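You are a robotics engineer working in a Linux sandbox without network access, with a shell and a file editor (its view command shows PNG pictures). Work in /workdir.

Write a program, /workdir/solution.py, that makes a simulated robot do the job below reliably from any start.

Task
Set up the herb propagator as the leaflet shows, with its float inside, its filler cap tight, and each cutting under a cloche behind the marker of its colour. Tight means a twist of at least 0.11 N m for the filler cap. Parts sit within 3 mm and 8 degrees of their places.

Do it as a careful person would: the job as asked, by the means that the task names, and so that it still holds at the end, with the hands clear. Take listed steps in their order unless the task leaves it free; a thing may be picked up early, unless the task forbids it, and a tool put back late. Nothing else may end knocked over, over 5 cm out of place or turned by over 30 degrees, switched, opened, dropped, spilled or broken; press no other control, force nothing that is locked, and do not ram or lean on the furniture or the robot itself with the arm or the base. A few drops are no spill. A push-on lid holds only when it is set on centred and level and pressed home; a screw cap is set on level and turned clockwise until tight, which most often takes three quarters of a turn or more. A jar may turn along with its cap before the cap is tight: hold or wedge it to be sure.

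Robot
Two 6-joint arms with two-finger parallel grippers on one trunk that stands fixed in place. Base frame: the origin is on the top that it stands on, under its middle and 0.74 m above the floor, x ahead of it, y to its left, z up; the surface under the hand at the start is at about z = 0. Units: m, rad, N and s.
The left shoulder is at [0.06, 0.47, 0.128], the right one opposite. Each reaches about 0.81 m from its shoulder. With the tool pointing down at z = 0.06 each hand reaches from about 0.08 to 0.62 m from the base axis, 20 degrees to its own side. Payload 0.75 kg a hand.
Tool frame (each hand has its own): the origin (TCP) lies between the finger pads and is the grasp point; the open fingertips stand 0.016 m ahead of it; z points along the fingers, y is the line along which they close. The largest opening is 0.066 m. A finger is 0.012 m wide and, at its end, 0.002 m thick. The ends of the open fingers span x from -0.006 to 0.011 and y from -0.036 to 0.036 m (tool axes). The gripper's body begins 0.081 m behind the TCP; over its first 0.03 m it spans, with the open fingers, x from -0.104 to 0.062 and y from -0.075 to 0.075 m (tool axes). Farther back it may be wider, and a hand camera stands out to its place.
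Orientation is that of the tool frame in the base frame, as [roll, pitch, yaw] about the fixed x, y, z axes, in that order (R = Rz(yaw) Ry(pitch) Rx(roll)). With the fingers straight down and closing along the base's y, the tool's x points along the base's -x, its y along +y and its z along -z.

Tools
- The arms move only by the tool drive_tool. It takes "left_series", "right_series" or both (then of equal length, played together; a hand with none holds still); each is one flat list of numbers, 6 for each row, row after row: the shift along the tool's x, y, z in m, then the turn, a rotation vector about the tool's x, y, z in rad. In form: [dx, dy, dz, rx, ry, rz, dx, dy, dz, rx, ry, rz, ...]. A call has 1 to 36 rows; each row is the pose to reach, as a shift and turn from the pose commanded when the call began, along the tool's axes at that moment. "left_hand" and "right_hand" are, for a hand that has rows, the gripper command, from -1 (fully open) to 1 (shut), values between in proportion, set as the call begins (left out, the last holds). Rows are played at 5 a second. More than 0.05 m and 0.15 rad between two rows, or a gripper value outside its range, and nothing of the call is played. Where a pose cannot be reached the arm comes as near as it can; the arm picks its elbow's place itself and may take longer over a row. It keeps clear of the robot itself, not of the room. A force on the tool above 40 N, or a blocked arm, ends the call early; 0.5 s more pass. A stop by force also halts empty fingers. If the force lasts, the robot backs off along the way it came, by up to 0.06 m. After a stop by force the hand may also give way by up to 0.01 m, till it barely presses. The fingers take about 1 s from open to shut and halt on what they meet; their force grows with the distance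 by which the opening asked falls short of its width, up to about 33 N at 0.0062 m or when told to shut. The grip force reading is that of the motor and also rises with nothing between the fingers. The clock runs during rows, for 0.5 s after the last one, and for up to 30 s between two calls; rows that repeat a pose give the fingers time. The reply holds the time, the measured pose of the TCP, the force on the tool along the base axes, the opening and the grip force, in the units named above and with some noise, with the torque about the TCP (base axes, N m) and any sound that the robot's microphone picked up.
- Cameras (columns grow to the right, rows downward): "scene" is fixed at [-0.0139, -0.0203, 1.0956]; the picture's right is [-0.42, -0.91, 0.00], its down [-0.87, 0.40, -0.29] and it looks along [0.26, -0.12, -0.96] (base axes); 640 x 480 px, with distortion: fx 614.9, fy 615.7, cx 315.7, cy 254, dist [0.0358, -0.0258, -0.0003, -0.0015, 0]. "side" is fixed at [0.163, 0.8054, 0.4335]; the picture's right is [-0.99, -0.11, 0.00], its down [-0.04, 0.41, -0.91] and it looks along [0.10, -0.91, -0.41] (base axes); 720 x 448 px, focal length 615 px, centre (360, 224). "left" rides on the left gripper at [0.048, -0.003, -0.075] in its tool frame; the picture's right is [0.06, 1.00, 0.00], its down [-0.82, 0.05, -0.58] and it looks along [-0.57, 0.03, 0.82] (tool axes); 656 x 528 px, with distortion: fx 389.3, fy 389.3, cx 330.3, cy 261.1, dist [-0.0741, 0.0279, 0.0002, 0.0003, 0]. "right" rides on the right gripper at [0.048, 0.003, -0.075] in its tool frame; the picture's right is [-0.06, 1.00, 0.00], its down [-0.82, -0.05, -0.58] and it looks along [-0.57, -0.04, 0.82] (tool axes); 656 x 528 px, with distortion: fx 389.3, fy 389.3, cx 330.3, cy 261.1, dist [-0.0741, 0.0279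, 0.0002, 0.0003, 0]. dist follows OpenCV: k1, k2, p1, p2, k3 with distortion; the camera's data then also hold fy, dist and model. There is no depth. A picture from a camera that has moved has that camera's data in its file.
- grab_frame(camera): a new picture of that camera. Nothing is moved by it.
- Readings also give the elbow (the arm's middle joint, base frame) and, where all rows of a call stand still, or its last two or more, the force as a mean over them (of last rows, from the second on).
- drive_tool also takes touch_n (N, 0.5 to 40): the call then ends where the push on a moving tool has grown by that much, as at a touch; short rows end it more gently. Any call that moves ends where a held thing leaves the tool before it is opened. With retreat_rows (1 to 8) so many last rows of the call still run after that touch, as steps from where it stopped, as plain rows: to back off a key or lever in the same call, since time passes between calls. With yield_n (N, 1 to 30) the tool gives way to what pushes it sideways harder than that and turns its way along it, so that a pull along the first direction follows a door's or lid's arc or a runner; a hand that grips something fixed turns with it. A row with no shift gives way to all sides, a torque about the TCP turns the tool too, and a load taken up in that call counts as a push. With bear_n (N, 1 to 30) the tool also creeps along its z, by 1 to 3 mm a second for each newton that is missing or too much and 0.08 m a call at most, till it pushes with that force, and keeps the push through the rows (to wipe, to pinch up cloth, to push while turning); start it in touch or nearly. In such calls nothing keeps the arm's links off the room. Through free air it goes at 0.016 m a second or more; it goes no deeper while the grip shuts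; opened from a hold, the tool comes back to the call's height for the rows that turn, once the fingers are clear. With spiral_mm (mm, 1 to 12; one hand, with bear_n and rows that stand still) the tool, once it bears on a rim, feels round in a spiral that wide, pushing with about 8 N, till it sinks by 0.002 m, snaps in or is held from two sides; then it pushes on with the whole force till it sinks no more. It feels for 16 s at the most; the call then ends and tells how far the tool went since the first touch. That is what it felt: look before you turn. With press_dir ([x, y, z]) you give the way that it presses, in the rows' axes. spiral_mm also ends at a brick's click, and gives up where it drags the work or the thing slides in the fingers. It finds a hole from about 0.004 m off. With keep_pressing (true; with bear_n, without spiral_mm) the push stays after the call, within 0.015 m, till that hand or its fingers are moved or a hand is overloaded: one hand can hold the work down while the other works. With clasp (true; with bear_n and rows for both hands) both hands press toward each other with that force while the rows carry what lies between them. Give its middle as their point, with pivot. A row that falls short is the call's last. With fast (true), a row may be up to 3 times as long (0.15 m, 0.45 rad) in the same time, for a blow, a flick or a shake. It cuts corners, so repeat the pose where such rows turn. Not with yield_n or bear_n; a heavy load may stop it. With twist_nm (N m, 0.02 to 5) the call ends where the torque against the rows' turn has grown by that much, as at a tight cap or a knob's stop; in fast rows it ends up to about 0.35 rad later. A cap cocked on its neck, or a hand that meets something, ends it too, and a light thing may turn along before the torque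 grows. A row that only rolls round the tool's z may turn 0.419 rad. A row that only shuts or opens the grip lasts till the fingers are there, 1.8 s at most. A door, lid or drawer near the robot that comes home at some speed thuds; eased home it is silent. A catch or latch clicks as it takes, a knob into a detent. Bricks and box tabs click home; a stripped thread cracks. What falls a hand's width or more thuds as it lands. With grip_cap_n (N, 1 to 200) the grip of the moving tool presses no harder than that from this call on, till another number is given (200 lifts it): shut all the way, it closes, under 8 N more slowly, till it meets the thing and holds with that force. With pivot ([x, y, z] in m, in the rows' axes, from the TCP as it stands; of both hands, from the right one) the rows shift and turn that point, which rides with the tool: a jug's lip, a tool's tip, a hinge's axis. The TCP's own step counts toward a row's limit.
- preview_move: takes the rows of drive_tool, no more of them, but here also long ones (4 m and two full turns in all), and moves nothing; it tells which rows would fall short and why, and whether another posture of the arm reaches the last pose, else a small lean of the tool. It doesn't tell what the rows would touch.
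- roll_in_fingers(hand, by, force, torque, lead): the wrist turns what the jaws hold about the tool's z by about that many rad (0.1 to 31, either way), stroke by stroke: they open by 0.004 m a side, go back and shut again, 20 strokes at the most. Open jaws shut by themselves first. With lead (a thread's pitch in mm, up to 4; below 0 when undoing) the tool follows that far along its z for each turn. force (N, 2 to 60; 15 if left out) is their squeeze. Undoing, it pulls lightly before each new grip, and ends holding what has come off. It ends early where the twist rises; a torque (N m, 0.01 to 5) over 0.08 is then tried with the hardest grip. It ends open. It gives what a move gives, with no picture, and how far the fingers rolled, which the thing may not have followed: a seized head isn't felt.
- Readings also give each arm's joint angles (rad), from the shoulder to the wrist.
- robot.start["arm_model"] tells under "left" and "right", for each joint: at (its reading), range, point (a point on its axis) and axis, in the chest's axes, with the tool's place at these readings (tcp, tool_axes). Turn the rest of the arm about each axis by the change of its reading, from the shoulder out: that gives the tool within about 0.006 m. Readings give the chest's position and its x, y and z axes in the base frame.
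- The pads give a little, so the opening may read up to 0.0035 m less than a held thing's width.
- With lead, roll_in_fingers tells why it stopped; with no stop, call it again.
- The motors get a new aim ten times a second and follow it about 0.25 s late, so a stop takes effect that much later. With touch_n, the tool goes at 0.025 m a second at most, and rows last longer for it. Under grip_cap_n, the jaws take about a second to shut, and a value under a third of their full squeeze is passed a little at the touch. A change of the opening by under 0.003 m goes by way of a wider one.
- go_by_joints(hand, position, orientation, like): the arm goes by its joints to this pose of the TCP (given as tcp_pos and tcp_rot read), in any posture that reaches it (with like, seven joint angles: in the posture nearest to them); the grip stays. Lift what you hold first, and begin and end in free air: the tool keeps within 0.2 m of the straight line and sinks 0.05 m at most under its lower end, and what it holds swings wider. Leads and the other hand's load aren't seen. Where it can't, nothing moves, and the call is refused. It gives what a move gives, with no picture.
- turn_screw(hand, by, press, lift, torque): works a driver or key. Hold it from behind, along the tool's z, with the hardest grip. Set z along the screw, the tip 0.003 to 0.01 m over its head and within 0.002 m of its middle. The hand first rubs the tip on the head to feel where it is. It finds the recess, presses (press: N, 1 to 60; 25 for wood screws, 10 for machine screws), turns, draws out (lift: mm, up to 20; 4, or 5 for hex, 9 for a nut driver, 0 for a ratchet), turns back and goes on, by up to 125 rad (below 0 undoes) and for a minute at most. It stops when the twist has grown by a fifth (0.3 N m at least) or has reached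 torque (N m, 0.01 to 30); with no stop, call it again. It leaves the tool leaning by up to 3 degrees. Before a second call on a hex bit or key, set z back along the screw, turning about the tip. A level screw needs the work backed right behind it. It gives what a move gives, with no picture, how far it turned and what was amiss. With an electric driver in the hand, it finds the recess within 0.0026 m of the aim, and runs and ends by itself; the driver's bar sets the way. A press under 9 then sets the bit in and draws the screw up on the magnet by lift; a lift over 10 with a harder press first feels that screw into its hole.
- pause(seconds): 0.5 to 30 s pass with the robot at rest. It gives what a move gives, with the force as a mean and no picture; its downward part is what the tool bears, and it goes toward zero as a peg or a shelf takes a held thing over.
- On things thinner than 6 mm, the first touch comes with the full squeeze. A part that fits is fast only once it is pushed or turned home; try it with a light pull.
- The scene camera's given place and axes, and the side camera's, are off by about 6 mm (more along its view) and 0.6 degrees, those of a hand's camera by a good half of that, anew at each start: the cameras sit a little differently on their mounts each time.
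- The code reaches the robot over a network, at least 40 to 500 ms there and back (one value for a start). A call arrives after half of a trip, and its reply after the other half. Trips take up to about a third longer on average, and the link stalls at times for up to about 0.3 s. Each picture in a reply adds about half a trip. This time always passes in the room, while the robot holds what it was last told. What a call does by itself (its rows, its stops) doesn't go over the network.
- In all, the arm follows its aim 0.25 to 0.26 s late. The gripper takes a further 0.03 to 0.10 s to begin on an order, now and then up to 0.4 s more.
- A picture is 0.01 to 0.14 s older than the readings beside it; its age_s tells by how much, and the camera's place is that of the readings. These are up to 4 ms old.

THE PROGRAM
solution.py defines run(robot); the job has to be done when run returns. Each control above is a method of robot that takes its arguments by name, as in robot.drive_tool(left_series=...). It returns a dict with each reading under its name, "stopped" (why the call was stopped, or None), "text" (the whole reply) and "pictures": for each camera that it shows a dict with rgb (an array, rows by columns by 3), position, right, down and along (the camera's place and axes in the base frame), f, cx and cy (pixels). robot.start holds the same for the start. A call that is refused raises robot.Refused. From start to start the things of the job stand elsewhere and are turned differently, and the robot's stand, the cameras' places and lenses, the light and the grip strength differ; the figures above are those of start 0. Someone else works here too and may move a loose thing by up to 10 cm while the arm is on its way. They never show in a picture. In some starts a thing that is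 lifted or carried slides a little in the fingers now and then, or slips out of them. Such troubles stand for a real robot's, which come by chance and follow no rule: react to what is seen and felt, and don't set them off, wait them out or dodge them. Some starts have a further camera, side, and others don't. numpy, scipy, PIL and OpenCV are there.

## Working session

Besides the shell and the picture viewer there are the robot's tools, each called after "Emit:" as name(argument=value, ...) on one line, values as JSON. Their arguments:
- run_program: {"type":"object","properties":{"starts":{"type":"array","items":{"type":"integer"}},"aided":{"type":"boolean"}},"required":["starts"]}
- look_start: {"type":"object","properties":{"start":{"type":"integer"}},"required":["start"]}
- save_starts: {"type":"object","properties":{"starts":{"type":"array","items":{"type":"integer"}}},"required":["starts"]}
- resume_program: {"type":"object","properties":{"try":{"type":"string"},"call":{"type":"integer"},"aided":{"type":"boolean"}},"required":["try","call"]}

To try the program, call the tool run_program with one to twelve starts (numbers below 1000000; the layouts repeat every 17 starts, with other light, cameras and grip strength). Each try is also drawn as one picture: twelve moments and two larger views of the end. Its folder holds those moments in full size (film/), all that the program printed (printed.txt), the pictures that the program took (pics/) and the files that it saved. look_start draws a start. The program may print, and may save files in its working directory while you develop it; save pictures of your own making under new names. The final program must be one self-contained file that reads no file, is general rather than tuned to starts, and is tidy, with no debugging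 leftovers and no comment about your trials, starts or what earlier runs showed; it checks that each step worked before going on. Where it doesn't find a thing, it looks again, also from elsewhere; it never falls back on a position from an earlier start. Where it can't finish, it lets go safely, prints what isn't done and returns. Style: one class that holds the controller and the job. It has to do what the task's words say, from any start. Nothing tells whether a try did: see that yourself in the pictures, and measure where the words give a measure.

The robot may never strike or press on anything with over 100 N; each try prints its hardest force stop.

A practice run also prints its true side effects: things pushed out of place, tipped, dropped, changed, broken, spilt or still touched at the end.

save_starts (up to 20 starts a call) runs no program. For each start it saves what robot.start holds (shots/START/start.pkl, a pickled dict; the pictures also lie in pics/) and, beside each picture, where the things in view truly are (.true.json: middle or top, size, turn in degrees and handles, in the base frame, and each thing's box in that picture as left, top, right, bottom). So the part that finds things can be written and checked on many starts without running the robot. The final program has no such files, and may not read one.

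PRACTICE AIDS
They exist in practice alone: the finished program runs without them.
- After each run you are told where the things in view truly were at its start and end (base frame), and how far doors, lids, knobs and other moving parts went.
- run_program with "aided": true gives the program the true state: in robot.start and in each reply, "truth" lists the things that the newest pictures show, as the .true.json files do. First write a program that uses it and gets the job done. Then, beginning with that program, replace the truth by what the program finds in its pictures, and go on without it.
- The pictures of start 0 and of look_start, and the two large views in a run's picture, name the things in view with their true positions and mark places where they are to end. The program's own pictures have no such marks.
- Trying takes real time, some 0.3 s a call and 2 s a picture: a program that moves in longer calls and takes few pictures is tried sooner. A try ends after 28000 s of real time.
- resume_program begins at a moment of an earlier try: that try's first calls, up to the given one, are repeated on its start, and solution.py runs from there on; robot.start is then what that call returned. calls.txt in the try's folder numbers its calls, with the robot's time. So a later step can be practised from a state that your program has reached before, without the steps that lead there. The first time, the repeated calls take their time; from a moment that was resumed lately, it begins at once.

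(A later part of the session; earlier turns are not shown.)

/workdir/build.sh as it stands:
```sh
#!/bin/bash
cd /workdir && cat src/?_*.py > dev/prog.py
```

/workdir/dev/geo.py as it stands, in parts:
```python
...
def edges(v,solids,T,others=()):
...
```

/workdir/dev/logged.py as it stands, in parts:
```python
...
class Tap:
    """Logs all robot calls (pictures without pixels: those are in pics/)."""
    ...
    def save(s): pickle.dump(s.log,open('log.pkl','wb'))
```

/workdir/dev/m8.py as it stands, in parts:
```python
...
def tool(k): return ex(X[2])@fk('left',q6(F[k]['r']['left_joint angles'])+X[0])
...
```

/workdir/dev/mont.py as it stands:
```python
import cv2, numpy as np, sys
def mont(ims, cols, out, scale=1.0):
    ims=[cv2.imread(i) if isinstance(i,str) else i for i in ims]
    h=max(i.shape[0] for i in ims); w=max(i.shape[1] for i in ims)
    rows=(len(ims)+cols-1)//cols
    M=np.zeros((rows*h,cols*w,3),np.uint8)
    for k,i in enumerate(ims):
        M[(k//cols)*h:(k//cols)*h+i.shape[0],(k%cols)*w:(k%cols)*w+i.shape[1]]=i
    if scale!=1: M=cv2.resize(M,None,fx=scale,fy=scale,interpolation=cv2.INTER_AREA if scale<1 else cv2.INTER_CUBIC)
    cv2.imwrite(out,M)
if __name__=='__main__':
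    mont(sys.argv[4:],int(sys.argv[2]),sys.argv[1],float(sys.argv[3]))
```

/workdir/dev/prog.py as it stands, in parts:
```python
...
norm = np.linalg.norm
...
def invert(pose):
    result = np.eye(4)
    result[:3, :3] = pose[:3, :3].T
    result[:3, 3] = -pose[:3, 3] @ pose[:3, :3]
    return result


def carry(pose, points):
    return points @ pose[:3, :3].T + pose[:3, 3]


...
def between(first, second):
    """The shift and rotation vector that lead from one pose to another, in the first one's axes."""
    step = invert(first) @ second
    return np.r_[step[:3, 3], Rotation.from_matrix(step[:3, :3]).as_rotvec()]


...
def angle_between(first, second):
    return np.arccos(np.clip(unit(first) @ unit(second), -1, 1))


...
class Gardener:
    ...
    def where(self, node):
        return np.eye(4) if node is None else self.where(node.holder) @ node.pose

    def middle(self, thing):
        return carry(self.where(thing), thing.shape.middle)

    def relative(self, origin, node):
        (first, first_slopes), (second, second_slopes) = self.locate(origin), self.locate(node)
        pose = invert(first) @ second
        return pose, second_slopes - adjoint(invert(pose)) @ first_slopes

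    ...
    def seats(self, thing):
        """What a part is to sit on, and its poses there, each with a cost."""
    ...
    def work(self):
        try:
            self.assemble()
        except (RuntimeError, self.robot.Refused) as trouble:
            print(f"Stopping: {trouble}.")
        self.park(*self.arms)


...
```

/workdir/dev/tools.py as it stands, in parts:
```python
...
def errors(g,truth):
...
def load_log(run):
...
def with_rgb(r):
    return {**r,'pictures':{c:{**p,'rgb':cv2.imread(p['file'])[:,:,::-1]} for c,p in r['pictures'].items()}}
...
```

```bash
cd /workdir; cat src/e_filter.py src/f_motion.py
```

```text
class Gardener:
    """The controller and the job. A step that fails raises RuntimeError and is tried anew."""

    def __init__(self, robot):
        self.robot = robot
        self.nodes, self.covariance = [], np.zeros((0, 0))
        self.arms = [self.add_arm("left", 1), self.add_arm("right", -1)]
        self.scene = self.add_node(Record(name="scene"), view_of(robot.start["pictures"]["scene"]).pose, None,
                                   [0.006, 0.006, 0.012, 0.01, 0.01, 0.01])
        self.things = [self.add_node(thing, np.eye(4), None, np.zeros(6)) for thing in make_kit()]
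        for thing in self.things:
            thing.found = thing.confirmed = thing.installed = False
        self.trough, self.deck = self.all_of("trough")[0], self.all_of("deck")[0]
        self.fixtures = [(shape, np.eye(4)) for shape in FIXTURES]
        self.boards = np.zeros((0, 3))
        self.vantages = []

    def all_of(self, kind):
        return [thing for thing in self.things if thing.kind == kind]

    # ------------------------------------------------------------ the filter

    def add_node(self, node, pose, holder, spreads):
        """Enters something whose pose, relative to its holder, the filter is to keep."""
        node.pose, node.holder, node.slopes = pose, holder, np.eye(6)
        node.slot = slice(6 * len(self.nodes), 6 * len(self.nodes) + 6)
        self.nodes.append(node)
        self.covariance = block_diag(self.covariance, np.diag(np.square(spreads)))
        return node

    def add_arm(self, name, side):
        base = self.add_node(Record(), np.eye(4), None, [0.002] * 3 + [0.004] * 3)
        arm = Record(name=name, side=side, offsets=np.zeros(6), load=None)
        self.add_node(arm, None, base, [0.008, 0.008, 0.008, 0.035, 0.035, 0.035])
        self.read_arm(arm, self.robot.start)
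        mount = invert(arm.pose) @ view_of(self.robot.start["pictures"][name]).pose
        arm.camera = self.add_node(Record(name=name, given=mount), mount, arm, [0.0035] * 3 + [0.006] * 3)
        arm.home = inverse(side, shift(0.3, 0.55 * side, 0.25) @ turn("y", np.pi))
        return arm

    def read_arm(self, arm, reply):
        tool = shift(*reply[f"{arm.name}_tcp_pos"])
        tool[:3, :3] = Rotation.from_euler("xyz", reply[f"{arm.name}_tcp_rot"]).as_matrix()
        arm.opening = reply[f"{arm.name}_width"]
        self.set_joints(arm, inverse(arm.side, tool))

    @staticmethod
    def set_joints(arm, joints):
        arm.joints, true = joints, joints + arm.offsets
        arm.pose = forward(arm.side, true)
        arm.slopes = np.transpose([between(arm.pose, forward(arm.side, true + 1e-5 * e)) for e in np.eye(6)]) / 1e-5

    def locate(self, node):
        """A node's pose in the room, and how it changes with the filter's state."""
        if node is None:
            return np.eye(4), np.zeros((6, len(self.covariance)))
        pose, slopes = self.locate(node.holder)
        slopes = adjoint(invert(node.pose)) @ slopes
        slopes[:, node.slot] += node.slopes
        return pose @ node.pose, slopes

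    def where(self, node):
        return np.eye(4) if node is None else self.where(node.holder) @ node.pose

    def middle(self, thing):
        return carry(self.where(thing), thing.shape.middle)

    def relative(self, origin, node):
        (first, first_slopes), (second, second_slopes) = self.locate(origin), self.locate(node)
        pose = invert(first) @ second
        return pose, second_slopes - adjoint(invert(pose)) @ first_slopes

    def learn(self, slopes, information, evidence, noise):
        """The Kalman update for a measurement in information form that has further noise on top."""
        discount = np.linalg.inv(np.eye(6) + information @ (noise + slopes @ self.covariance @ slopes.T))
        gain = self.covariance @ slopes.T @ discount
        change = gain @ evidence
        self.covariance -= gain @ information @ slopes @ self.covariance
        self.covariance = (self.covariance + self.covariance.T) / 2
        for node in self.nodes:
            if hasattr(node, "offsets"):
                node.offsets = node.offsets + change[node.slot]
                self.set_joints(node, node.joints)
            else:
                node.pose = node.pose @ from_twist(change[node.slot])

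    def loosen(self, thing, shifts, turns):
        self.covariance[thing.slot, thing.slot] += looseness(thing, self.where(thing), shifts, turns)

    def hand_over(self, thing, holder):
        """From now on the thing moves with this holder."""
        passage = np.eye(len(self.covariance))
        thing.pose, passage[thing.slot] = self.relative(holder, thing)
        thing.holder = holder
        self.covariance = passage @ self.covariance @ passage.T

    def assume(self, thing, holder, pose, shifts, turns):
        thing.holder, thing.pose = holder, pose
        self.covariance[thing.slot] = self.covariance[:, thing.slot] = 0
        self.loosen(thing, shifts, turns)

    # ------------------------------------------------------------ seeing

    def bodies(self, origin=None, without=()):
        """The shapes of all that is known to be in the room, with their poses as seen from a node."""
        found = [(thing.shape, self.where(thing)) for thing in self.things
                 if thing.found and not any(thing is other for other in without)] + self.fixtures
        for arm in self.arms:
            if not any(arm is other for other in without):
                elbow, wrist, tool = arm.holder.pose @ arm_frames(arm.side, arm.joints + arm.offsets)
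                found += [(LINK, elbow), (LINK, wrist), (HAND, tool), (fingers(round(arm.opening * 1e4)), tool)]
        inward = invert(self.where(origin))
        return [(shape, inward @ pose) for shape, pose in found]

    def take_picture(self, camera):
        view = view_of(self.robot.grab_frame(camera=camera.name)["pictures"][camera.name])
        view.camera, view.crisp, view.seen = camera, 1 if camera.holder else 0.45, []
        view.shows = lambda thing: any(thing is other for other in view.seen)
        if camera.holder:
            self.set_joints(camera.holder, inverse(camera.holder.side, view.pose @ invert(camera.given)))
        return view

    def look(self, camera, subject=None):
        """Takes a picture, measures the things in it and searches it for the missing ones."""
        view = self.take_picture(camera)
        if camera.holder:
            self.covariance[camera.holder.slot, camera.holder.slot] += np.diag(JOINT_DRIFT ** 2)
            self.gauge_fingers(view, camera.holder)
        for thing in self.things:
            wanted = not thing.installed or thing is self.deck or thing is subject
            if thing.found and wanted and (thing.confirmed or len(thing.rests) == 1):
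                self.track(view, thing)
        for thing in self.things:
            if thing.found and not thing.confirmed and len(thing.rests) > 1 and camera.holder:
                self.confirm(view, thing)
        for thing in self.things:
            if not thing.found:
                self.adopt(view, thing, recognise(view, self.where(camera), thing, self.bodies(camera)))
        return view

    def gauge_fingers(self, view, arm):
        """Learns from the open fingers where the camera sits on the hand, while that is still unknown."""
        expected, slopes = self.relative(arm.camera, arm)
        spread = slopes @ self.covariance @ slopes.T
        if spread[1, 1] > MM ** 2:
            fit = fit_outline(view, fingers(round(arm.opening * 1e4)), expected, spread, [])
            if fit and fit.share > 0.8:
                self.learn(slopes, fit.information, fit.evidence, fit_noise(view, fit, 0.3 * MM))

    def measure(self, view, thing, extra=0.0, guess=None):
        """Fits a thing's outline where the filter, with this much extra covariance, allows it to be."""
        expected, slopes = self.relative(view.camera, thing)
        spread = slopes @ self.covariance @ slopes.T + extra + 1e-10 * np.eye(6)
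        middle = carry(expected, thing.shape.middle)
        if angle_between(middle, Z) > np.arctan(0.5 * norm(view.size) / view.f) + thing.shape.radius / norm(middle):
            return None
        fit = fit_outline(view, thing.shape, expected, spread, self.bodies(view.camera, [thing]), guess)
        if fit is None or fit.edges.exposed < 0.12:
            return None
        fit.slopes, fit.good = slopes, fit.share > min(thing.crisp, view.crisp) and fit.surprise < 25
        fit.plain = fit.edges.exposed > 0.55 and middle[2] < 0.5
        return fit

    def track(self, view, thing, guess=None):
        """Updates a known thing from the picture; doubts it if it should show plainly and doesn't."""
        if not thing.installed and len(thing.rests) > 1:
            self.loosen(thing, 0.3 * MM, 0.003)
        first = fit = self.measure(view, thing, guess=guess)
        if fit and thing is self.trough and thing.well_votes < WELL_VOTES:
            first = fit = self.find_well(view, fit)
        if fit and not fit.good and fit.edges.exposed > 0.3:
            upright = np.array([0, 0, 1]) if thing is self.trough else np.full(3, 0.5)
            nudge = 8 * MM * (1 - upright), min(0.3, 0.012 / thing.shape.radius) * upright
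            fit = self.measure(view, thing, looseness(thing, self.where(thing), *nudge))
            if fit and fit.good:
                self.loosen(thing, *nudge)
        if fit and fit.good:
            self.learn(fit.slopes, fit.information, fit.evidence, fit_noise(view, fit, thing.flaw))
            view.seen.append(thing)
            thing.confirmed |= fit.plain and len(thing.rests) == 1
        elif first and first.plain and thing.holder is None:
            thing.confirmed, thing.found = False, thing.confirmed or len(thing.rests) > 1

    def find_well(self, view, fit):
        """Turns the trough's model half round if the pictures show the well at its other end."""
        trough, turned = self.trough, fit.pose @ turn("z", np.pi)
        rival = snap_outline(view, trough.shape, turned, turned, 1e6 * np.eye(6), self.bodies(view.camera, [trough]), 3)
        for sign, one in ((1, fit), (-1, rival or fit)):
            trough.well_votes += sign * np.sum(one.matched[one.edges.points[:, 2] < 0.03] - 0.35)
        if trough.well_votes >= 0:
            return fit
        trough.well_votes *= -1
        self.assume(trough, None, trough.pose @ turn("z", np.pi), [0.02, 0.02, 0.0003], [0.001, 0.001, 0.1])
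        return self.measure(view, trough, guess=turned)

    def confirm(self, view, thing):
        """Searches afresh where a doubtful thing is thought to be; two finds that agree confirm it."""
        eye, others = self.where(view.camera), self.bodies(view.camera, [thing])
        expected = invert(eye) @ self.where(thing)
        middle = carry(expected, thing.shape.middle)
        if not 0.05 < middle[2] < 0.5 or visible_edges(view, thing.shape, expected, others).exposed < 0.55:
            return
        find = recognise(view, eye, thing, others, [spots_of(middle)])
        if find:
            sight = carry(find.fitted, thing.shape.middle)
            alike = abs(find.fitted[:3, 0] @ expected[:3, 0]) > 0.95 or thing.round
            if alike and norm(np.cross(middle, unit(sight))) < 0.02 and find.fitted[:3, 2] @ expected[:3, 2] > 0.95:
                self.track(view, thing)
                thing.confirmed = view.shows(thing)
        if not thing.confirmed:
            self.adopt(view, thing, find)

    def adopt(self, view, thing, find):
        thing.found, thing.confirmed, thing.well_votes = find is not None, False, 0
        if find:
            wobble = find.rest.wobble
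            self.assume(thing, None, find.pose, [0.03, 0.03, min(0.005, 0.3 * wobble)], [wobble, wobble, 0.2])
            self.track(view, thing, find.fitted)

    # ------------------------------------------------------------ moving

    def call(self, control, **arguments):
        reply = getattr(self.robot, control)(**arguments)
        for arm in self.arms:
            self.read_arm(arm, reply)
        return reply

    @staticmethod
    def joints_for(arm, tool):
        return inverse(arm.side, invert(arm.holder.pose) @ tool) - arm.offsets

    def command_anew(self, arm, joints):
        """Sends the arm to an absolute pose, from which later rows can be counted."""
        tool = forward(arm.side, joints)
        self.call("go_by_joints", hand=arm.name, position=tool[:3, 3].tolist(),
                  orientation=Rotation.from_matrix(tool[:3, :3]).as_euler("xyz").tolist())
        arm.command = joints

    def drive(self, arm, commands, opening=None, **options):
        """Plays a path through joint commands."""
        rows = []
        for first, last in zip([arm.command, *commands], commands):
            tools = [forward(arm.side, joints) for joints in np.linspace(first, last, 9)]
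            pace = max(max(norm(step[:3]) / 0.04, norm(step[3:]) / 0.13) for step in map(between, tools, tools[1:]))
            rows += list(np.linspace(first, last, int(8 * pace) + 2)[1:])
        if opening is not None:
            options[f"{arm.name}_hand"] = float(np.clip(1 - 2 * opening / FULL_OPENING, -1, 1))
        for start in range(0, len(rows), 36):
            origin, batch = forward(arm.side, arm.command), rows[start:start + 36]
            series = np.ravel([between(origin, forward(arm.side, row)) for row in batch]).tolist()
            reply = self.call("drive_tool", **{f"{arm.name}_series": series}, **options)
            arm.command = arm.joints if reply["stopped"] else batch[-1]
            if reply["stopped"]:
                raise RuntimeError(f"the {arm.name} arm was stopped: {reply['stopped']}")

    def set_fingers(self, arm, opening, **options):
        self.drive(arm, [arm.command], opening, **options)

    def step(self, arm, tool):
        """A short straight move that leads each joint by its sag and its friction."""
        wanted = self.joints_for(arm, tool)
        if joint_room(wanted) < -0.03:
            raise RuntimeError(f"the {arm.name} arm is at the end of its reach")
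        sag, friction = joint_loads(wanted)
        change, strain = wanted - arm.joints, arm.command + joint_loads(arm.joints)[0] - arm.joints
        lead = np.sign(change) * np.clip(np.sign(change) * strain, 0.8 * friction, 1.5 * friction + 0.003)
        command = np.where(np.abs(change) > 0.0005, wanted + lead - sag, arm.command)
        start = self.where(arm)
        way = between(start, tool)
        between_ends = np.linspace(0, 1, int(norm(way[:3]) / 0.015) + 2)[1:]
        self.drive(arm, [self.joints_for(arm, start @ from_twist(way * part_)) + command - wanted
                         for part_ in between_ends])

    def settle(self, arm, tool, tolerance=0.6 * MM):
        for _ in range(5):
            miss = between(self.where(arm), tool)
            if norm(miss[:3]) + 0.05 * norm(miss[3:]) < tolerance:
                return
            self.step(arm, tool)

    def obstacles(self, arm, without=()):
        return np.vstack([carry(pose, shape.skin) for shape, pose in self.bodies(None, [arm, arm.load, *without])])

    @staticmethod
    def clearance(arm, joints, opening, obstacles, load=None):
        """How near the hand, the forearm and a load come to the table or the obstacles."""
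        _, wrist, tool = arm.holder.pose @ arm_frames(arm.side, joints + arm.offsets)
        near = obstacles[(np.abs(obstacles - wrist[:3, 3]) < (0.4 if load else 0.3)).all(1)]
        points = carry(invert(tool), near)
        close = points[(np.abs(points - (-0.02, 0, -0.1)) < (0.12, 0.11, 0.16)).all(1)]
        folded = np.c_[close[:, 0], np.abs(close[:, 1]) - opening / 2, close[:, 2]]
        gaps = [distance_to(FINGER, folded), distance_to(HAND_BODY, close) - 3 * MM,
                distance_to(LINK.solids, carry(invert(wrist), near)) - 8 * MM,
                carry(tool, HAND_CORNERS)[:, 2].min() - 11 * MM]
        if load:
            gaps.append(distance_to([load.box], carry(invert(load.pose), points)))
        return min(gaps)

    def travel(self, arm, end, opening=None):
        """Swings the arm to a posture, over all that is in the way."""
        start, obstacles = arm.joints, self.obstacles(arm)
        widest = max(arm.opening, opening or 0)
        ends = [(forward(arm.side, joints)[:3, 3], self.clearance(arm, joints, widest, obstacles, arm.load))
                for joints in (start, end)]

        def margin(joints):
            at = forward(arm.side, joints)[:3, 3]
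            needed = min(0.025, *[gap - 2 * MM + 0.25 * norm(at - point) for point, gap in ends])
            return self.clearance(arm, joints, widest, obstacles, arm.load) - needed

        routes = []
        for rise in (0, 0.1, 0.2, 0.35, 0.55):
            lift = rise * np.array([0, -1, 0, 0, 0, 0])
            route = [start, start + lift, end + lift, end] if rise else [start, end]
            worst = min(margin(joints) for first, last in zip(route, route[1:])
                        for joints in np.linspace(first, last, int(np.abs(last - first) @ JOINT_LEVERS / 0.025) + 2))
            routes.append((worst, route))
            if worst >= 0:
                break
        worst, route = max(routes, key=lambda entry: entry[0])
        if worst < -0.015:
            raise RuntimeError(f"the {arm.name} arm finds no clear way")
        sag, friction = joint_loads(end)
        heading = np.where(end != route[-2], end - route[-2], end - start)
        command = end - sag + np.clip(3 * heading, -0.8 * friction, 0.8 * friction)
        self.drive(arm, [joints - joint_loads(joints)[0] for joints in route[1:-1]] + [command] * 2, opening)

    def park(self, *arms):
        for arm in arms:
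            if np.abs(arm.joints - arm.home)[:3].max() > 0.1:
                self.travel(arm, arm.home)

    def other(self, arm):
        return self.arms[arm is self.arms[0]]

    def inspect(self, point, distance, arms, thing=None, slant=20 * DEG):
        """Looks at a point with a hand camera, from a side that hasn't been tried lately."""
        choices = []
        for arm, yaw, lean in itertools.product(arms, np.arange(0, 360, 20) * DEG, np.arange(-60, 46, 15) * DEG):
            tool = turn("z", yaw) @ turn("y", np.pi + lean)
            sight = tool[:3, :3] @ SIGHT_LINE
            eye = point - distance * sight
            tool[:3, 3] = eye - tool[:3, :3] @ arm.camera.pose[:3, 3]
            joints = self.joints_for(arm, tool)
            if joint_room(joints) > 0.1:
                stale = sum(np.exp(-(norm(tool[:3, 3] - old[:3, 3]) / distance) ** 2 * 4
                                   - norm(between(tool, old)[3:]) ** 2) for old in self.vantages[-4:])
                effort = 0.25 * np.abs(joints - arm.joints).max() + 0.3 * abs(lean)
                choices.append([2 * stale + effort + 1.5 * abs(angle_between(sight, -Z) - slant), arm, tool, joints])
        obstacles, best = {arm.name: self.obstacles(arm) for arm in arms}, [np.inf]
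        for cost, arm, tool, joints in sorted(choices, key=lambda choice: choice[0]):
            if cost < best[0] and self.clearance(arm, joints, FULL_OPENING, obstacles[arm.name]) > 0.025:
                cost += 3 * self.hidden_share(thing, tool @ arm.camera.pose, arm) if thing else 0
                best = min(best, [cost, arm, tool, joints], key=lambda choice: choice[0])
        if best[0] == np.inf:
            return Record(shows=lambda _: False)
        _, arm, tool, joints = best
        self.vantages.append(tool)
        self.travel(arm, joints, FULL_OPENING)
        return self.look(arm.camera, thing)

    def hidden_share(self, thing, camera, arm):
        points = carry(invert(camera) @ self.where(thing), thing.shape.skin[::len(thing.shape.skin) // 60])
        depth = cast([(shape, invert(camera) @ pose) for shape, pose in self.bodies(None, [thing, arm])],
                     spots_of(points))[0]
        return np.mean(depth < points[:, 2] - 2 * MM)
```

```bash
cd /workdir; cat src/g_plan.py src/h_job.py
```

```text
    # ------------------------------------------------------------ planning

    def seats(self, thing):
        """What a part is to sit on, and its poses there, each with a cost."""
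        if thing.kind == "float":
            return self.trough, [(shift(*np.r_[WELL, 5] * MM), 0)]
        if thing.kind == "deck":
            return self.trough, [(shift(z=DECK_TOP), 0)]
        if thing.kind == "cap":
            return self.deck, [(shift(*np.r_[NECK, CAP_LOOSE] * MM), 0)]
        if thing.kind == "marker":
            seat = shift(STATIONS[thing.colour] * MM, MARKER_ROW * MM)
            return self.deck, [(seat, 0), (seat @ turn("z", np.pi), 1.5)]
        taken = [other.pose[0, 3] for other in self.all_of(thing.kind) if other.installed]
        free = [x * MM for colour, x in STATIONS.items()
                if thing.colour in (None, colour) and all(abs(x * MM - other) > 0.03 for other in taken)]
        depth = {"pot": 36.3, "cutting": 13, "cloche": 0}[thing.kind]
        return self.deck, [(shift(x, POT_ROW * MM, -depth * MM), 0) for x in free]

    def stances(self, thing, pose, rise):
        """The cheapest stance for each arm and kind of hold in which a thing at a pose is held and lifted."""
        built = [other for other in self.things if other.installed and other is not thing]
        loose = self.obstacles(self.arms[0], [thing, *built, *self.arms])
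        firm = np.vstack([carry(pose, thing.shape.skin)] + [carry(self.where(one), one.shape.skin) for one in built])
        local, obstacles = carry(invert(pose), firm), []
        for grip_ in thing.grips:
            away = norm(local - np.array(grip_.at) * MM, axis=1)
            touchable = (away < grip_.width / 2 + 0.012) | ((away < 0.06) & (local[:, 2] < grip_.floor * MM))
            obstacles.append(np.vstack([loose, firm[~touchable]]))
        floor, options = carry(pose, thing.shape.skin)[:, 2].min(), []
        for hold, arm in itertools.product(holds_of(thing, pose), self.arms):
            tool = pose @ hold.pose
            postures = [self.joints_for(arm, tool)]
            if joint_room(postures[0]) < 0.06 or carry(tool, FINGER[0].hull)[:, 2].min() < floor:
                continue
            postures += [self.joints_for(arm, tool @ shift(z=-LOOK_BACK)), self.joints_for(arm, shift(z=rise) @ tool)]
            room = min(map(joint_room, postures))
            if room >= 0.06:
                cost = (hold.grip.cost / 2 + 0.8 * angle_between(tool[:3, 2], -Z) ** 2 + ramp(room, 0.35, 0.06)
                        + 0.03 * abs(postures[0][5]))
                options.append(Record(cost=cost, arm=arm, hold=hold, pose=pose, postures=postures))
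        best = {}
        for option in sorted(options, key=cost_of):
            key = option.arm.name, *option.hold.key
            if key in best and best[key].cost <= option.cost:
                continue
            gap = min(self.clearance(option.arm, joints, option.hold.grip.width + FINGER_PLAY, obstacles[key[1]])
                      for joints in option.postures[:2])
            option.cost += 2.5 * ramp(gap, 0.02, MM) ** 2
            if gap > MM:
                best[key] = min(option, best.get(key, option), key=cost_of)
        return best

    @staticmethod
    def carries(thing, picks, places, support=None, extra=0.0):
        """The ways to take a thing in one of some stances and to put it down in one of the others."""
        for key in picks.keys() & places.keys():
            pick, place = picks[key], places[key]
            yield Record(cost=pick.cost + place.cost + extra, thing=thing, arm=pick.arm, hold=pick.hold,
                         support=support, goal=place.pose @ turn("z", place.hold.bearing - pick.hold.bearing))

    def free_spots(self, thing):
        """Open places on the bare table, the handiest first."""
        others = self.obstacles(self.arms[0], [thing, *self.arms])
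        spots = np.array(list(itertools.product(np.arange(0.08, 0.58, 0.02), np.arange(-0.56, 0.57, 0.02))))
        room = cKDTree(others[others[:, 2] < 0.15, :2]).query(spots)[0]
        usable = (room > thing.shape.radius + 0.02) & (cKDTree(self.boards[:, :2]).query(spots)[0] > 0.055)
        reach = norm(np.abs(spots) - shoulder(1)[:2], axis=1)
        merit = 6 * np.minimum(room, 0.13) - 2 * np.abs(reach - 0.35) - 0.5 * norm(spots - self.middle(thing)[:2], axis=1)
        while usable.any():
            spot = spots[np.argmax(np.where(usable, merit, -np.inf))]
            usable &= norm(spots - spot, axis=1) > 0.12
            yield spot

    def plan(self, things):
        """The best next carry for one of the things: into its seat or, failing that, to where it can be regripped."""
        plans, known, ends = [], {}, []
        for thing in things:
            support, seats = self.seats(thing)
            if thing.name not in known:
                known[thing.name] = [(self.stances(thing, self.where(support) @ seat, thing.entry + HOVER), cost)
                                     for seat, cost in seats[:1 if thing.round else 2]]
            picks = self.stances(thing, self.where(thing), self.lift_of(thing))
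            ends.append((thing, picks))
            for places, cost in known[thing.name]:
                plans += self.carries(thing, picks, places, support, cost)
        for thing, picks in ends:
            for spot in itertools.islice(self.free_spots(thing), 8):
                if min(map(cost_of, plans), default=np.inf) < min(map(cost_of, picks.values()), default=np.inf) + 4:
                    break
                for rest in (rest for rest in thing.rests if rest.steady):
                    for yaw in rest.yaws[::2]:
                        pose = shift(*spot, -rest.height) @ turn("z", yaw * DEG) @ rest.pose
                        midway = self.stances(thing, pose, 0.03)
                        onward = [carry_.cost for places, cost in known[thing.name]
                                  for carry_ in self.carries(thing, midway, places, extra=cost)]
                        if onward:
                            plans += self.carries(thing, picks, midway, extra=min(onward) + 1.5)
        if not plans:
            raise RuntimeError(f"no hand can bring the {things[0].name} to its place")
        return min(plans, key=cost_of)

    @staticmethod
    def lift_of(thing):
        return max(0.03, thing.entry + 0.01 if thing.holder else 0)

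    # ------------------------------------------------------------ handling

    def advance(self, arm, goal):
        """Feels its way to a pose in short steps; gives the distance that is left where it is held up."""
        way = goal[:3, 3] - self.where(arm)[:3, 3]
        left, way, stalls = norm(way), unit(way), 0
        while left > 0.7 * MM and stalls < 2:
            stride = min(left, 4.5 * MM)
            self.step(arm, shift(*way * (stride - left)) @ goal)
            gain = left - way @ (goal[:3, 3] - self.where(arm)[:3, 3])
            left, stalls = left - gain, stalls + 1 if gain < 0.3 * stride else 0
        return left

    def close_in(self, arm, thing, hold):
        """Brings the open fingers round a thing, checking on the way that it is still there."""
        self.park(self.other(arm))
        planned = self.middle(thing)
        self.travel(arm, self.joints_for(arm, self.where(thing) @ hold.pose @ shift(z=-LOOK_BACK)),
                    hold.grip.width + FINGER_PLAY)
        for _ in range(2):
            self.look(arm.camera, thing)
            if not thing.confirmed or norm(self.middle(thing) - planned) > 8 * MM:
                raise RuntimeError(f"the {thing.name} isn't where it was")
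            self.settle(arm, self.where(thing) @ hold.pose @ shift(z=-0.024), MM)
        if self.advance(arm, self.where(thing) @ hold.pose) > 3 * MM:
            thing.confirmed = False
            raise RuntimeError(f"the fingers met something on their way to the {thing.name}")

    def fetch(self, plan):
        arm, thing, grip_ = plan.arm, plan.thing, plan.hold.grip
        self.close_in(arm, thing, plan.hold)
        self.set_fingers(arm, 0, grip_cap_n=SQUEEZE.get(thing.kind, 18))
        if not -4 * MM < arm.opening - grip_.width < 3 * MM:
            thing.confirmed = False
            raise RuntimeError(f"the fingers closed to {arm.opening / MM:.1f} mm on the {thing.name}")
        lift, thing.taken_from = self.lift_of(thing), self.where(thing)
        held = invert(self.where(arm)) @ self.where(thing)
        pinch = carry(held, plan.hold.pose[:3, 3] + plan.hold.pose[:3, 2] * (FINGERTIP - grip_.bite) * MM)
        squared = from_twist(np.r_[pinch * (1, 0, 1), np.cross(held[:3, :3] @ plan.hold.pose[:3, 1], Y)])
        self.assume(thing, arm, squared @ shift(*-pinch) @ held, MM, 0.025)
        arm.load, arm.grasp = thing, arm.opening
        self.step(arm, shift(z=lift) @ self.where(arm))

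    def check_load(self, arm):
        """Makes sure that the load is still in the fingers and measures how it sits there."""
        thing = arm.load
        if arm.opening < 0.6 * arm.grasp:
            raise RuntimeError(f"the {thing.name} slipped out of the fingers")
        self.look(arm.camera, thing)

    def deliver(self, arm, support, goal):
        """Lowers the load to a pose, which goes with its support's, and lets go of it."""
        thing, seat = arm.load, invert(self.where(support)) @ goal
        entry = thing.entry if support else 0.012

        def above(height):
            return shift(z=height) @ self.where(support) @ seat @ invert(thing.pose)

        self.travel(arm, self.joints_for(arm, above(entry + HOVER)))
        for _ in range(3):
            for _ in range(2):
                self.check_load(arm)
                self.settle(arm, above(entry + 5 * MM))
            if self.advance(arm, above(-1.5 * MM)) < 5 * MM or not support:
                break
            self.step(arm, above(entry + HOVER))
            self.loosen(thing, 2 * MM, 0.05)
        else:
            raise RuntimeError(f"the {thing.name} doesn't go into its place")
        self.hand_over(thing, support)
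        self.loosen(thing, 1.5 * MM, min(0.05, 2 * MM / thing.shape.radius))
        self.let_go(arm)

    def let_go(self, arm):
        arm.load = None
        self.set_fingers(arm, arm.opening + FINGER_PLAY)
        self.back_off(arm)

    def back_off(self, arm):
        for distance in (LOOK_BACK, LOOK_BACK / 2):
            tool = self.where(arm) @ shift(z=-distance)
            if joint_room(self.joints_for(arm, tool)) > 0:
                return self.step(arm, tool)

    def misfit(self, thing):
        """How far a part is from its seat, as a share of what is allowed."""
        support, seats = self.seats(thing)
        pose = self.relative(support, thing)[0]
        return min(max(norm(carry(pose, thing.shape.middle) - carry(seat, thing.shape.middle)) / (3 * MM),
                       (angle_between(pose[:3, 2], Z) if thing.round else norm(between(seat, pose)[3:])) / (8 * DEG))
                   for seat, _ in seats)

    def verify(self, thing, arm):
        """Measures a part in its seat, from further sides while there is doubt."""
        sightings = self.look(arm.camera, thing).shows(thing)
        for _ in range(3):
            if sightings >= 2 and not 0.6 < self.misfit(thing) < 1.2:
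                break
            view = self.inspect(self.middle(thing), 0.13 + thing.shape.radius, [arm], thing, 35 * DEG)
            sightings += view.shows(thing)
        if not sightings:
            self.lose(thing)
            raise RuntimeError(f"the {thing.name} doesn't show in its place")
        if self.misfit(thing) > 0.85:
            raise RuntimeError(f"the {thing.name} doesn't sit right")
        thing.installed = True

    def lose(self, thing):
        self.hand_over(thing, None)
        thing.found = thing.confirmed = thing.installed = False

    def recover(self):
        """After a mishap: puts back what is still held and gets the hands clear."""
        for arm in self.arms:
            if arm.load and arm.opening < 0.6 * arm.grasp:
                self.lose(arm.load)
                arm.load = None
            if arm.load:
                self.deliver(arm, None, arm.load.taken_from)
            elif self.where(arm)[2, 3] < 0.2:
                self.let_go(arm)

    # ------------------------------------------------------------ the job

    def nearest_arm(self, point):
        arm = min(self.arms, key=lambda arm: norm(point - shoulder(arm.side)))
        self.park(self.other(arm))
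        return arm

    def survey(self, needed):
        """Looks about until the needed things, and all that are in doubt, have been seen twice alike."""
        places, tries = [None, *SEARCH_SPOTS, None], []
        while True:
            doubtful = [thing for thing in self.things if thing.found and not thing.confirmed
                        and thing.kind != "leaflet" and tries.count(id(thing)) < 4]
            if doubtful:
                thing = min(doubtful, key=lambda thing: (thing is not self.trough, -self.middle(thing)[1]))
                tries.append(id(thing))
                point = self.middle(thing)
                self.inspect(point, 0.2 + thing.shape.radius, [self.nearest_arm(point)], thing)
            elif all(thing.found for thing in needed) or not places:
                return
            elif (place := places.pop(0)) is None:
                self.park(*self.arms)
                self.look(self.scene)
            else:
                self.inspect(np.r_[place, 0.02], 0.34, [self.nearest_arm(np.r_[place, 0])])

    def study(self, arm, thing, count):
        """Looks at a large part from several sides, which pins down both the part and the arm's errors."""
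        self.park(self.other(arm))
        for number in range(count):
            self.inspect(self.middle(thing), 0.26, [arm], thing, (15 + number % 2 * 15) * DEG)

    def note_boards(self):
        """Enters the holders of the markers and cuttings as obstacles, and both boards as uneven ground."""
        self.boards = np.vstack([carry(self.where(thing), thing.shape.skin) for thing in self.things
                                 if thing.found and thing.kind in ("deck", "float", "cloche", "cap")])
        markers = [marker for marker in self.all_of("marker") if marker.found and marker.pose[2, 2] > 0.9]
        behind = np.median([self.middle(cutting) for cutting in self.all_of("cutting")], axis=0)
        for marker in markers:
            if carry(invert(marker.pose), behind)[1] < 0:
                self.assume(marker, None, marker.pose @ turn("z", np.pi), 2 * MM, 0.03)
        if len(markers) == 3:
            row = sorted((marker.pose[:3, 3] for marker in markers), key=lambda foot: foot @ markers[0].pose[:3, 0])
            tray = shift(*row[1][:2]) @ turn("z", np.arctan2(*(row[2] - row[0])[1::-1]))
            self.fixtures.append((TRAY, tray))
            self.boards = np.vstack([self.boards, carry(tray, TRAY_BOARD.skin)])

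    def install(self, kind):
        """Carries the parts of a kind to their places, trying anew where something goes amiss."""
        for _ in range(5 + 3 * len(self.all_of(kind))):
            waiting = [thing for thing in self.all_of(kind) if not thing.installed]
            if not waiting:
                return
            try:
                self.survey(waiting)
                if not any(thing.found for thing in waiting):
                    break
                plan = self.plan([thing for thing in waiting if thing.found])
                self.fetch(plan)
                self.deliver(plan.arm, plan.support, plan.goal)
                if plan.support:
                    self.verify(plan.thing, plan.arm)
                else:
                    plan.thing.confirmed = False
            except (RuntimeError, self.robot.Refused) as trouble:
                print(f"Trying again: {trouble}.")
                self.recover()
        if not all(thing.installed for thing in self.all_of(kind)):
            raise RuntimeError(f"a {kind} could not be put in its place")

    def assemble(self):
        for arm in self.arms:
            self.command_anew(arm, arm.home)
        self.survey(self.things)
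        self.note_boards()
        self.trough.installed = True
        near = self.nearest_arm(self.middle(self.deck))
        self.study(near, self.deck, 3)
        self.study(near, self.trough, 2)
        self.install("float")
        self.install("deck")
        self.hand_over(self.deck, None)
        self.hand_over(self.trough, self.deck)
        self.study(self.other(near), self.deck, 4)
        for kind in ("cap", "pot", "cutting", "cloche", "marker"):
            self.install(kind)

    def work(self):
        try:
            self.assemble()
        except (RuntimeError, self.robot.Refused) as trouble:
            print(f"Stopping: {trouble}.")
        self.park(*self.arms)


def run(robot):
    Gardener(robot).work()
```

```bash
cd /workdir; cat dev/logged.py dev/tools.py dev/t_plan.py; ls dev runs
```

```text
import sys,pickle,time,copy,os
sys.path.insert(0,'/workdir/dev')
import numpy as np
class Tap:
    """Logs all robot calls (pictures without pixels: those are in pics/)."""
    def __init__(s,robot):
        s._r=robot; s.start=robot.start; s.Refused=robot.Refused; s.log=[]; s.truth={}; s.n=0
        s._rec('start',{},robot.start)
    def _rec(s,name,kw,r):
        q=dict(r); q['pictures']={c:{k:v for k,v in p.items() if k!='rgb'} for c,p in (r.get('pictures') or {}).items()}
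        s.log.append(dict(name=name,kw=kw,r=q))
        if 't' in r: s.t=r['t']
    def __getattr__(s,name):
        f=getattr(s._r,name)
        def g(**kw):
            r=f(**kw); s.n+=1; s._rec(name,kw,r); return r
        return g
    def save(s): pickle.dump(s.log,open('log.pkl','wb'))
import sys,pickle,json,glob,time,cv2,numpy as np
sys.path.insert(0,'/workdir/dev')
import prog
from prog import *
from mont import mont
np.set_printoptions(precision=3,suppress=True,linewidth=170)
NAMES={'stoneware trough':'trough','level float':'float','pot deck':'deck','net pot':'pot','basil cutting':'red cutting','sage cutting':'blue cutting','oregano cutting':'yellow cutting',
 'basil marker':'red marker','sage marker':'blue marker','oregano marker':'yellow marker','cloche':'cloche','filler cap':'cap'}
def truth_of(layout):
    out=[]
    for n in (layout%17,layout%17+17):
        for f in glob.glob(f'/workdir/shots/{n}/pics/*.true.json'):
            for x in json.load(open(f))['things']:
                if not any(o['name']==x['name'] and norm(np.subtract(o['centre'],x['centre']))<0.03 for o in out): out.append(x)
    return out
def truth_start(n):
    out=[]
    for f in glob.glob(f'/workdir/shots/{n}/pics/*.true.json'):
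        for x in json.load(open(f))['things']:
            if not any(o['name']==x['name'] and norm(np.subtract(o['centre'],x['centre']))<0.03 for o in out): out.append(x)
    return out
def errors(g,truth):
    res={}
    for i,t in enumerate(g.things):
        if not t.found: continue
        c=[x for x in truth if NAMES.get(x['name'])==t.name]
        if c:
            x=min(c,key=lambda x:norm(g.middle(t)-x['centre'])); P=g.where(t)
            res[i]=(g.middle(t)-x['centre']-(P[:3,2]*.0065 if t.kind=='deck' else 0), np.degrees(angle_between(P[:3,2],Z))-x['tilt'], (np.degrees(np.arctan2(P[1,0],P[0,0]))-x['yaw']+180)%360-180)
    return res
def overlay(g,view,scale=2,rgb=None):
    im=np.ascontiguousarray((view.rgb if rgb is None else rgb)[:,:,::-1].astype(np.uint8)); im=cv2.resize(im,None,fx=scale,fy=scale,interpolation=cv2.INTER_CUBIC)
    for t in g.things:
        if not t.found: continue
        pose=g.relative(view.camera,t)[0]
        if carry(pose,t.shape.middle)[2]<0.02: continue
        e=visible_edges(view,t.shape,pose,g.bodies(view.camera,[t]))
        col=(0,255,0) if any(t is s for s in getattr(view,'seen',[])) else (255,0,255)
        for p in pixels(view,e.spots): cv2.circle(im,tuple(int(round(v)) for v in (p+.5)*scale-.5),1,col,-1)
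    return im
def load_log(run):
    run=run if run.startswith('/') else f'/workdir/runs/{run}'
    L=pickle.load(open(run+'/log.pkl','rb'))
    files=[f for f in sorted(glob.glob(run+'/pics/*.png'),key=lambda f:int(f.split('/')[-1].split('_')[0])) if not f.split('/')[-1].startswith('000_')]
    k=0
    for e in L:
        for c,p in e['r']['pictures'].items():
            if e['name']=='start': p['file']=f'{run}/pics/000_{c}.png'
            else: p['file']=files[k] if k<len(files) else None; k+=1
    return L
def with_rgb(r):
    return {**r,'pictures':{c:{**p,'rgb':cv2.imread(p['file'])[:,:,::-1]} for c,p in r['pictures'].items()}}
class Replay:
    def __init__(s,run): s.L=load_log(run); s.start=with_rgb(s.L[0]['r'])
    def grab_frame(s,camera): return with_rgb(s.cur['r'])
    def frames(s,g):
        for e in s.L[1:]:
            if e['name']=='grab_frame':
                s.cur=e; c=e['kw']['camera']
                yield g.scene if c=='scene' else g.arms[c=='right'].camera
            elif 'left_tcp_pos' in e['r']:
                for a in g.arms: g.read_arm(a,e['r'])
SURVEYS=['009_start0']+[f'010_start{n}' for n in (1,2,3,5,7,8,10,11,12,13,15,16)]
def fit_picture(view,fit,size=500,pad=15):
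    seen=carry(fit.pose,fit.edges.points); P=pixels(view,spots_of(seen))
    lo=np.maximum(P.min(0)-pad,0).astype(int); hi=np.minimum(P.max(0)+pad,view.size).astype(int); k=size/(hi-lo).max()
    im=cv2.resize(np.ascontiguousarray(view.rgb[lo[1]:hi[1],lo[0]:hi[0],::-1]).astype(np.uint8),None,fx=k,fy=k,interpolation=cv2.INTER_CUBIC)
    for p,m in zip(P,fit.matched): cv2.circle(im,tuple(int(round(v)) for v in (p-lo+.5)*k-.5),1,(255,255,0) if m else (255,0,255),-1)
    cv2.putText(im,f'{fit.share:.2f} s{fit.surprise:.0f} e{fit.edges.exposed:.2f}',(3,14),0,0.5,(0,0,255),1)
    return im
class Spy(Gardener):
    def measure(s,view,thing,*a,**k):
        f=super().measure(view,thing,*a,**k)
        if not hasattr(s,'fits'): s.fits=[]
        if f: s.fits.append((view,thing,f))
        return f
from tools import *
import multiprocessing as mp, os
def world(n):
    f=f'/workdir/tmp/world{n}.pkl'
    run=[r for r in SURVEYS if r.endswith(f'start{n}')][0]; r=Replay(run); g=Gardener(r)
    if not os.path.exists(f):
        keep={}
        for cam in r.frames(g):
            g.look(cam)
            for i,t in enumerate(g.things):
                if t.found: keep[i]=g.where(t)
        pickle.dump(keep,open(f,'wb')); g=Gardener(r)
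    for i,P in pickle.load(open(f,'rb')).items():
        t=g.things[i]; g.assume(t,None,P,MM,.01); t.found=t.confirmed=True
    for a in g.arms: g.set_joints(a,a.home)
    g.note_boards(); g.trough.installed=True
    return g
def simulate(g):
    out=[]
    for kind in ('float','deck','cap','pot','cutting','cloche','marker'):
        for _ in range(7):
            W=[t for t in g.all_of(kind) if not t.installed]
            if not W: break
            try: p=g.plan(W)
            except RuntimeError as e:
                t=W[0]; out.append(f'!!{t.name}'); s,seats=g.seats(t); g.assume(t,s,seats[0][0],MM,.01); t.installed=True; continue
            out.append(f"{p.thing.name[:2] if p.thing.colour else ''}{kind[:3]}:{p.arm.name[0]}{p.hold.key[0] or ''}/{p.hold.key[1]}={p.cost:.1f}{'' if p.support else '>T'}")
            g.assume(p.thing,p.support,invert(g.where(p.support))@p.goal,MM,.01); p.thing.installed=p.support is not None
    return out
def one(n):
    g=world(n); t0=time.time(); out=simulate(g)
    return f'{n} {time.time()-t0:.0f}s '+' '.join(o for o in out if '!' in o or '>' in o or float(o.split('=')[1])>1.0)
if __name__=='__main__':
    with mp.Pool(2) as p:
        for x in p.imap(one,[int(a) for a in sys.argv[1:]] or [int(r.split('start')[1]) for r in SURVEYS]): print(x,flush=True)
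dev:
__pycache__
base0.py
geo.py
kin.py
logged.py
m1.py
m10.py
m2.py
m3.py
m4.py
m5.py
m6.py
m7.py
m8.py
m9.py
mont.py
prog.py
rp.py
t_cal.py
t_detect.py
t_plan.py
t_rec.py
t_rim.py
t_rim2.py
t_scene.py
t_survey.py
tools.py
util.py

runs:
002_start1
003_start0
004_start0
004_start6
005_start0
006_start0
006_start5
006_start9
007_start0
009_start0
010_start1
010_start10
010_start11
010_start12
010_start13
010_start15
010_start16
010_start2
010_start3
010_start5
010_start7
010_start8
```

View /workdir/start0/pics/000_scene.png

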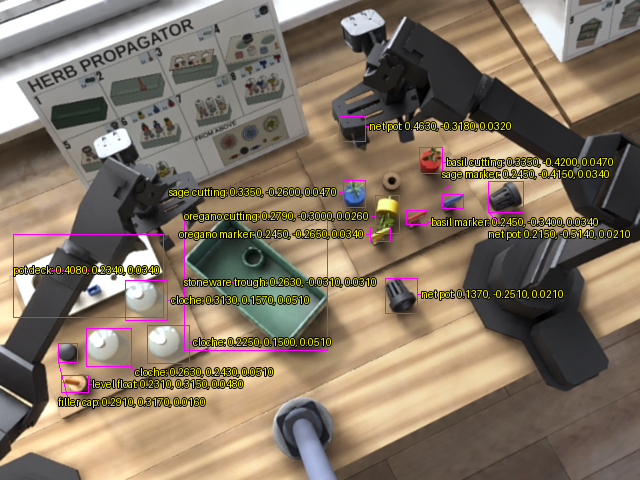

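View /workdir/start0/pics/000_side.png

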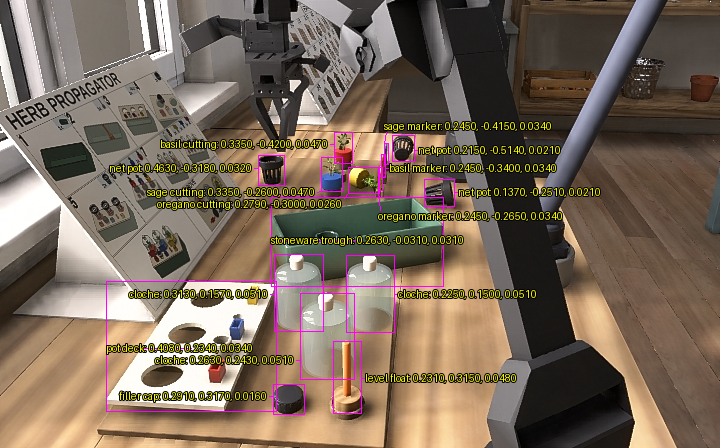

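```bash
cd /workdir; cat dev/mont.py; python -c "
import json
d=json.load(open('shots/1/pics/000_scene.true.json'))
print(d.keys())
for x in d['things'][:4]: print(x)
"; python --version
```

```text
import cv2, numpy as np, sys
def mont(ims, cols, out, scale=1.0):
    ims=[cv2.imread(i) if isinstance(i,str) else i for i in ims]
    h=max(i.shape[0] for i in ims); w=max(i.shape[1] for i in ims)
    rows=(len(ims)+cols-1)//cols
    M=np.zeros((rows*h,cols*w,3),np.uint8)
    for k,i in enumerate(ims):
        M[(k//cols)*h:(k//cols)*h+i.shape[0],(k%cols)*w:(k%cols)*w+i.shape[1]]=i
    if scale!=1: M=cv2.resize(M,None,fx=scale,fy=scale,interpolation=cv2.INTER_AREA if scale<1 else cv2.INTER_CUBIC)
    cv2.imwrite(out,M)
if __name__=='__main__':
    mont(sys.argv[4:],int(sys.argv[2]),sys.argv[1],float(sys.argv[3]))
dict_keys(['time_s', 'things'])
{'name': 'stoneware trough', 'centre': [0.205, -0.01, 0.031], 'size': [0.236, 0.118, 0.062], 'yaw': 10.0, 'tilt': 0, 'foot_top_z': [0.0, 0.062], 'box': [249, 234, 345, 368]}
{'name': 'level float', 'centre': [0.162, 0.342, 0.048], 'size': [0.028, 0.028, 0.08], 'yaw': -86.0, 'tilt': 0, 'foot_top_z': [0.008, 0.088], 'box': [106, 345, 129, 359]}
{'name': 'pot deck', 'centre': [0.342, 0.268, 0.034], 'size': [0.236, 0.118, 0.033], 'yaw': -86.0, 'tilt': 0, 'foot_top_z': [0.017, 0.05], 'box': [86, 224, 213, 295]}
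{'name': 'net pot', 'centre': [0.511, -0.354, 0.024], 'size': [0.049, 0.049, 0.048], 'yaw': -77.0, 'tilt': 0, 'foot_top_z': [0.0, 0.048], 'box': [429, 117, 452, 143]}
Python 3.13.15
```

```bash
cd /workdir; cat > dev/trial.py <<'EOF'
"""Dev harness: traces the program into trace.txt, snapshots its state for resume_program."""
import sys,pickle,time,os,traceback
sys.path.insert(0,'/workdir/dev')
from tools import *
from logged import Tap
def f3(v,k=1000,n=1): return '['+' '.join(f'{x*k:.{n}f}' for x in np.ravel(v))+']'
class Traced(Gardener):
    out=None; truth=None; stop_after=None; fits=None
    def say(s,*a):
        r=s.robot
        print(f'{r.n:4d} {getattr(r,"t",0):6.1f}',*a,file=Traced.out,flush=True)
    def snapshot(s,tag):
        if isinstance(s.robot,Tap):
            d={k:v for k,v in s.__dict__.items() if k not in('robot','fits')}
            os.makedirs('state',exist_ok=True); pickle.dump(d,open(f'state/{s.robot.n}.pkl','wb'))
        s.say('== SNAP',tag,f'cpu {time.process_time():.0f}')
    def call(s,control,**kw):
        r=super().call(control,**kw); s.last=r
        snd=[l for l in r['text'].split('\n') if 'sound' in l.lower() or 'heard' in l.lower()]
        if r['stopped'] or snd or control not in('drive_tool','go_by_joints'): s.say('  !',control,r['stopped'],snd,r['text'][:300].replace('\n',' | ') if control=='roll_in_fingers' else '')
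        return r
    def measure(s,view,thing,*a,**k):
        f=super().measure(view,thing,*a,**k)
        if f: view.__dict__.setdefault('fits',[]).append((thing,f))
        return f
    def look(s,camera,subject=None):
        before=None if subject is None else s.where(subject)
        v=super().look(camera,subject); s.views=getattr(s,'views',0)+1
        if Traced.fits is not None: Traced.fits.append((s.robot.n,v,subject))
        tr=s.robot.log[-1]['r'].get('truth'); E=errors(s,tr['things'] if isinstance(tr,dict) else tr) if tr else {}
        txt=''
        for t,f in getattr(v,'fits',[]):
            if t is subject or t is s.deck or t is s.trough or (f.plain and not f.good):
                txt+=f' {t.name}:{f.share:.2f}/s{f.surprise:.0f}/e{f.edges.exposed:.2f}{"" if f.good else "X"}'
        if subject is not None:
            i=[t is subject for t in s.things].index(True); d=s.where(subject)@invert(before)
            txt+=' chg'+f3(carry(d,s.middle(subject))-s.middle(subject))+f' tilt{np.degrees(angle_between(s.where(subject)[:3,2],Z)):.1f}'
            if i in E: txt+=' ERR'+f3(E[i][0])+f'{E[i][1]:.0f}'
        s.say(f'  look#{s.views}',camera.name,txt); return v
    def step(s,arm,tool,*a,**k):
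        try: return super().step(arm,tool,*a,**k)
        finally:
            W=s.where(arm); s.say('    step',arm.name[0],'z%.1f'%(W[2,3]*1e3),'miss',f3(W[:3,3]-tool[:3,3]),'%.1f'%np.degrees(norm(between(W,tool)[3:])),'F',f3(s.last[arm.name+'_force'],1),'w%.1f'%(arm.opening*1e3),'g%.0f'%s.last[arm.name+'_grasp_force'])
    def advance(s,arm,goal,*a,**k):
        r=super().advance(arm,goal,*a,**k); s.say('   advance left %.1f'%(r*1e3)); return r
    def travel(s,arm,*a,**k):
        r=super().travel(arm,*a,**k); s.say('   travel',arm.name[0],f3(s.where(arm)[:3,3],1000,0),'w%.1f'%(arm.opening*1e3)); return r
    def set_fingers(s,arm,opening,**k):
        r=super().set_fingers(arm,opening,**k); s.say('   fingers %.1f -> %.1f'%(opening*1e3,arm.opening*1e3),'g%.0f'%s.last[arm.name+'_grasp_force']); return r
    def plan(s,things):
        p=super().plan(things); s.say(' PLAN',p.thing.name,p.arm.name,p.hold.key,'%.1f'%p.cost,'seat' if p.support else 'TABLE',f3(s.middle(p.thing),1000,0)); return p
    def survey(s,needed):
        s.snapshot('survey '+needed[0].kind); r=super().survey(needed)
        s.say(' surveyed; missing',[t.name for t in s.things if not t.found],'doubt',[t.name for t in s.things if t.found and not t.confirmed]); return r
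    def verify(s,thing,*a):
        try: return super().verify(thing,*a)
        finally:
            sup=s.seats(thing)[0]; P=s.relative(sup,thing)[0]
            s.say(' VERIFY',thing.name,thing.installed,f3(P[:3,3]),'rot',f3(between(np.eye(4),P)[3:],57.3))
    def recover(s):
        s.say(' RECOVER',sys.exc_info()[1]); return super().recover()
    def install(s,kind):
        r=super().install(kind)
        if kind==Traced.stop_after: raise RuntimeError('dev stop')
        return r
def trial(robot,state=None,todo=None,stop_after=None):
    robot=Tap(robot); Traced.out=open('trace.txt','w'); Traced.stop_after=stop_after
    os.system('cp /workdir/dev/prog.py prog_used.py')
    try:
        if state:
            g=Traced.__new__(Traced); g.__dict__.update(pickle.load(open(state,'rb'))); g.robot=robot; open('resumed','w').write(state); todo(g)
        else:
            g=Traced(robot); g.work()
        print('time %.0f calls %d cpu %.0f'%(robot.t,robot.n,time.process_time()))
    finally: robot.save()
class Rerun:
    """Gives the logged replies again, whatever is asked."""
    class Refused(Exception): pass
    def __init__(s,run,until=None):
        s.L=load_log(run); s.start=with_rgb(s.L[0]['r']) if os.path.exists(f'/workdir/runs/{run}/pics/000_scene.png') else None; s.n=0; s.log=s.L[:1]; s.until=until
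    def __getattr__(s,name):
        if name=='t': raise AttributeError
        def g(**kw):
            if s.n==s.until or s.n+1>=len(s.L): raise KeyboardInterrupt
            s.n+=1; e=s.L[s.n]; s.log.append(e)
            if e['name']!=name: print('diverged at',s.n); raise KeyboardInterrupt
            if 't' in e['r']: s.t=e['r']['t']
            return with_rgb(e['r'])
        return g
def rerun(run,snap,until,todo):
    """Replays a try offline from a snapshot; gives the controller at call `until`."""
    r=Rerun(run,until); r.n=snap; Traced.out=open('/workdir/tmp/trace.txt','w'); Traced.fits=[]
    g=Traced.__new__(Traced); g.__dict__.update(pickle.load(open(f'/workdir/runs/{run}/state/{snap}.pkl','rb'))); g.robot=r
    try: todo(g)
    except KeyboardInterrupt: pass
    return g
EOF
cat > solution.py <<'EOF'
import sys; sys.path.insert(0,'/workdir/dev')
from trial import *
def run(robot):
    trial(robot,stop_after='cap')
EOF
./build.sh; cd dev; python -c "import trial"
```

```text
(no output)
```

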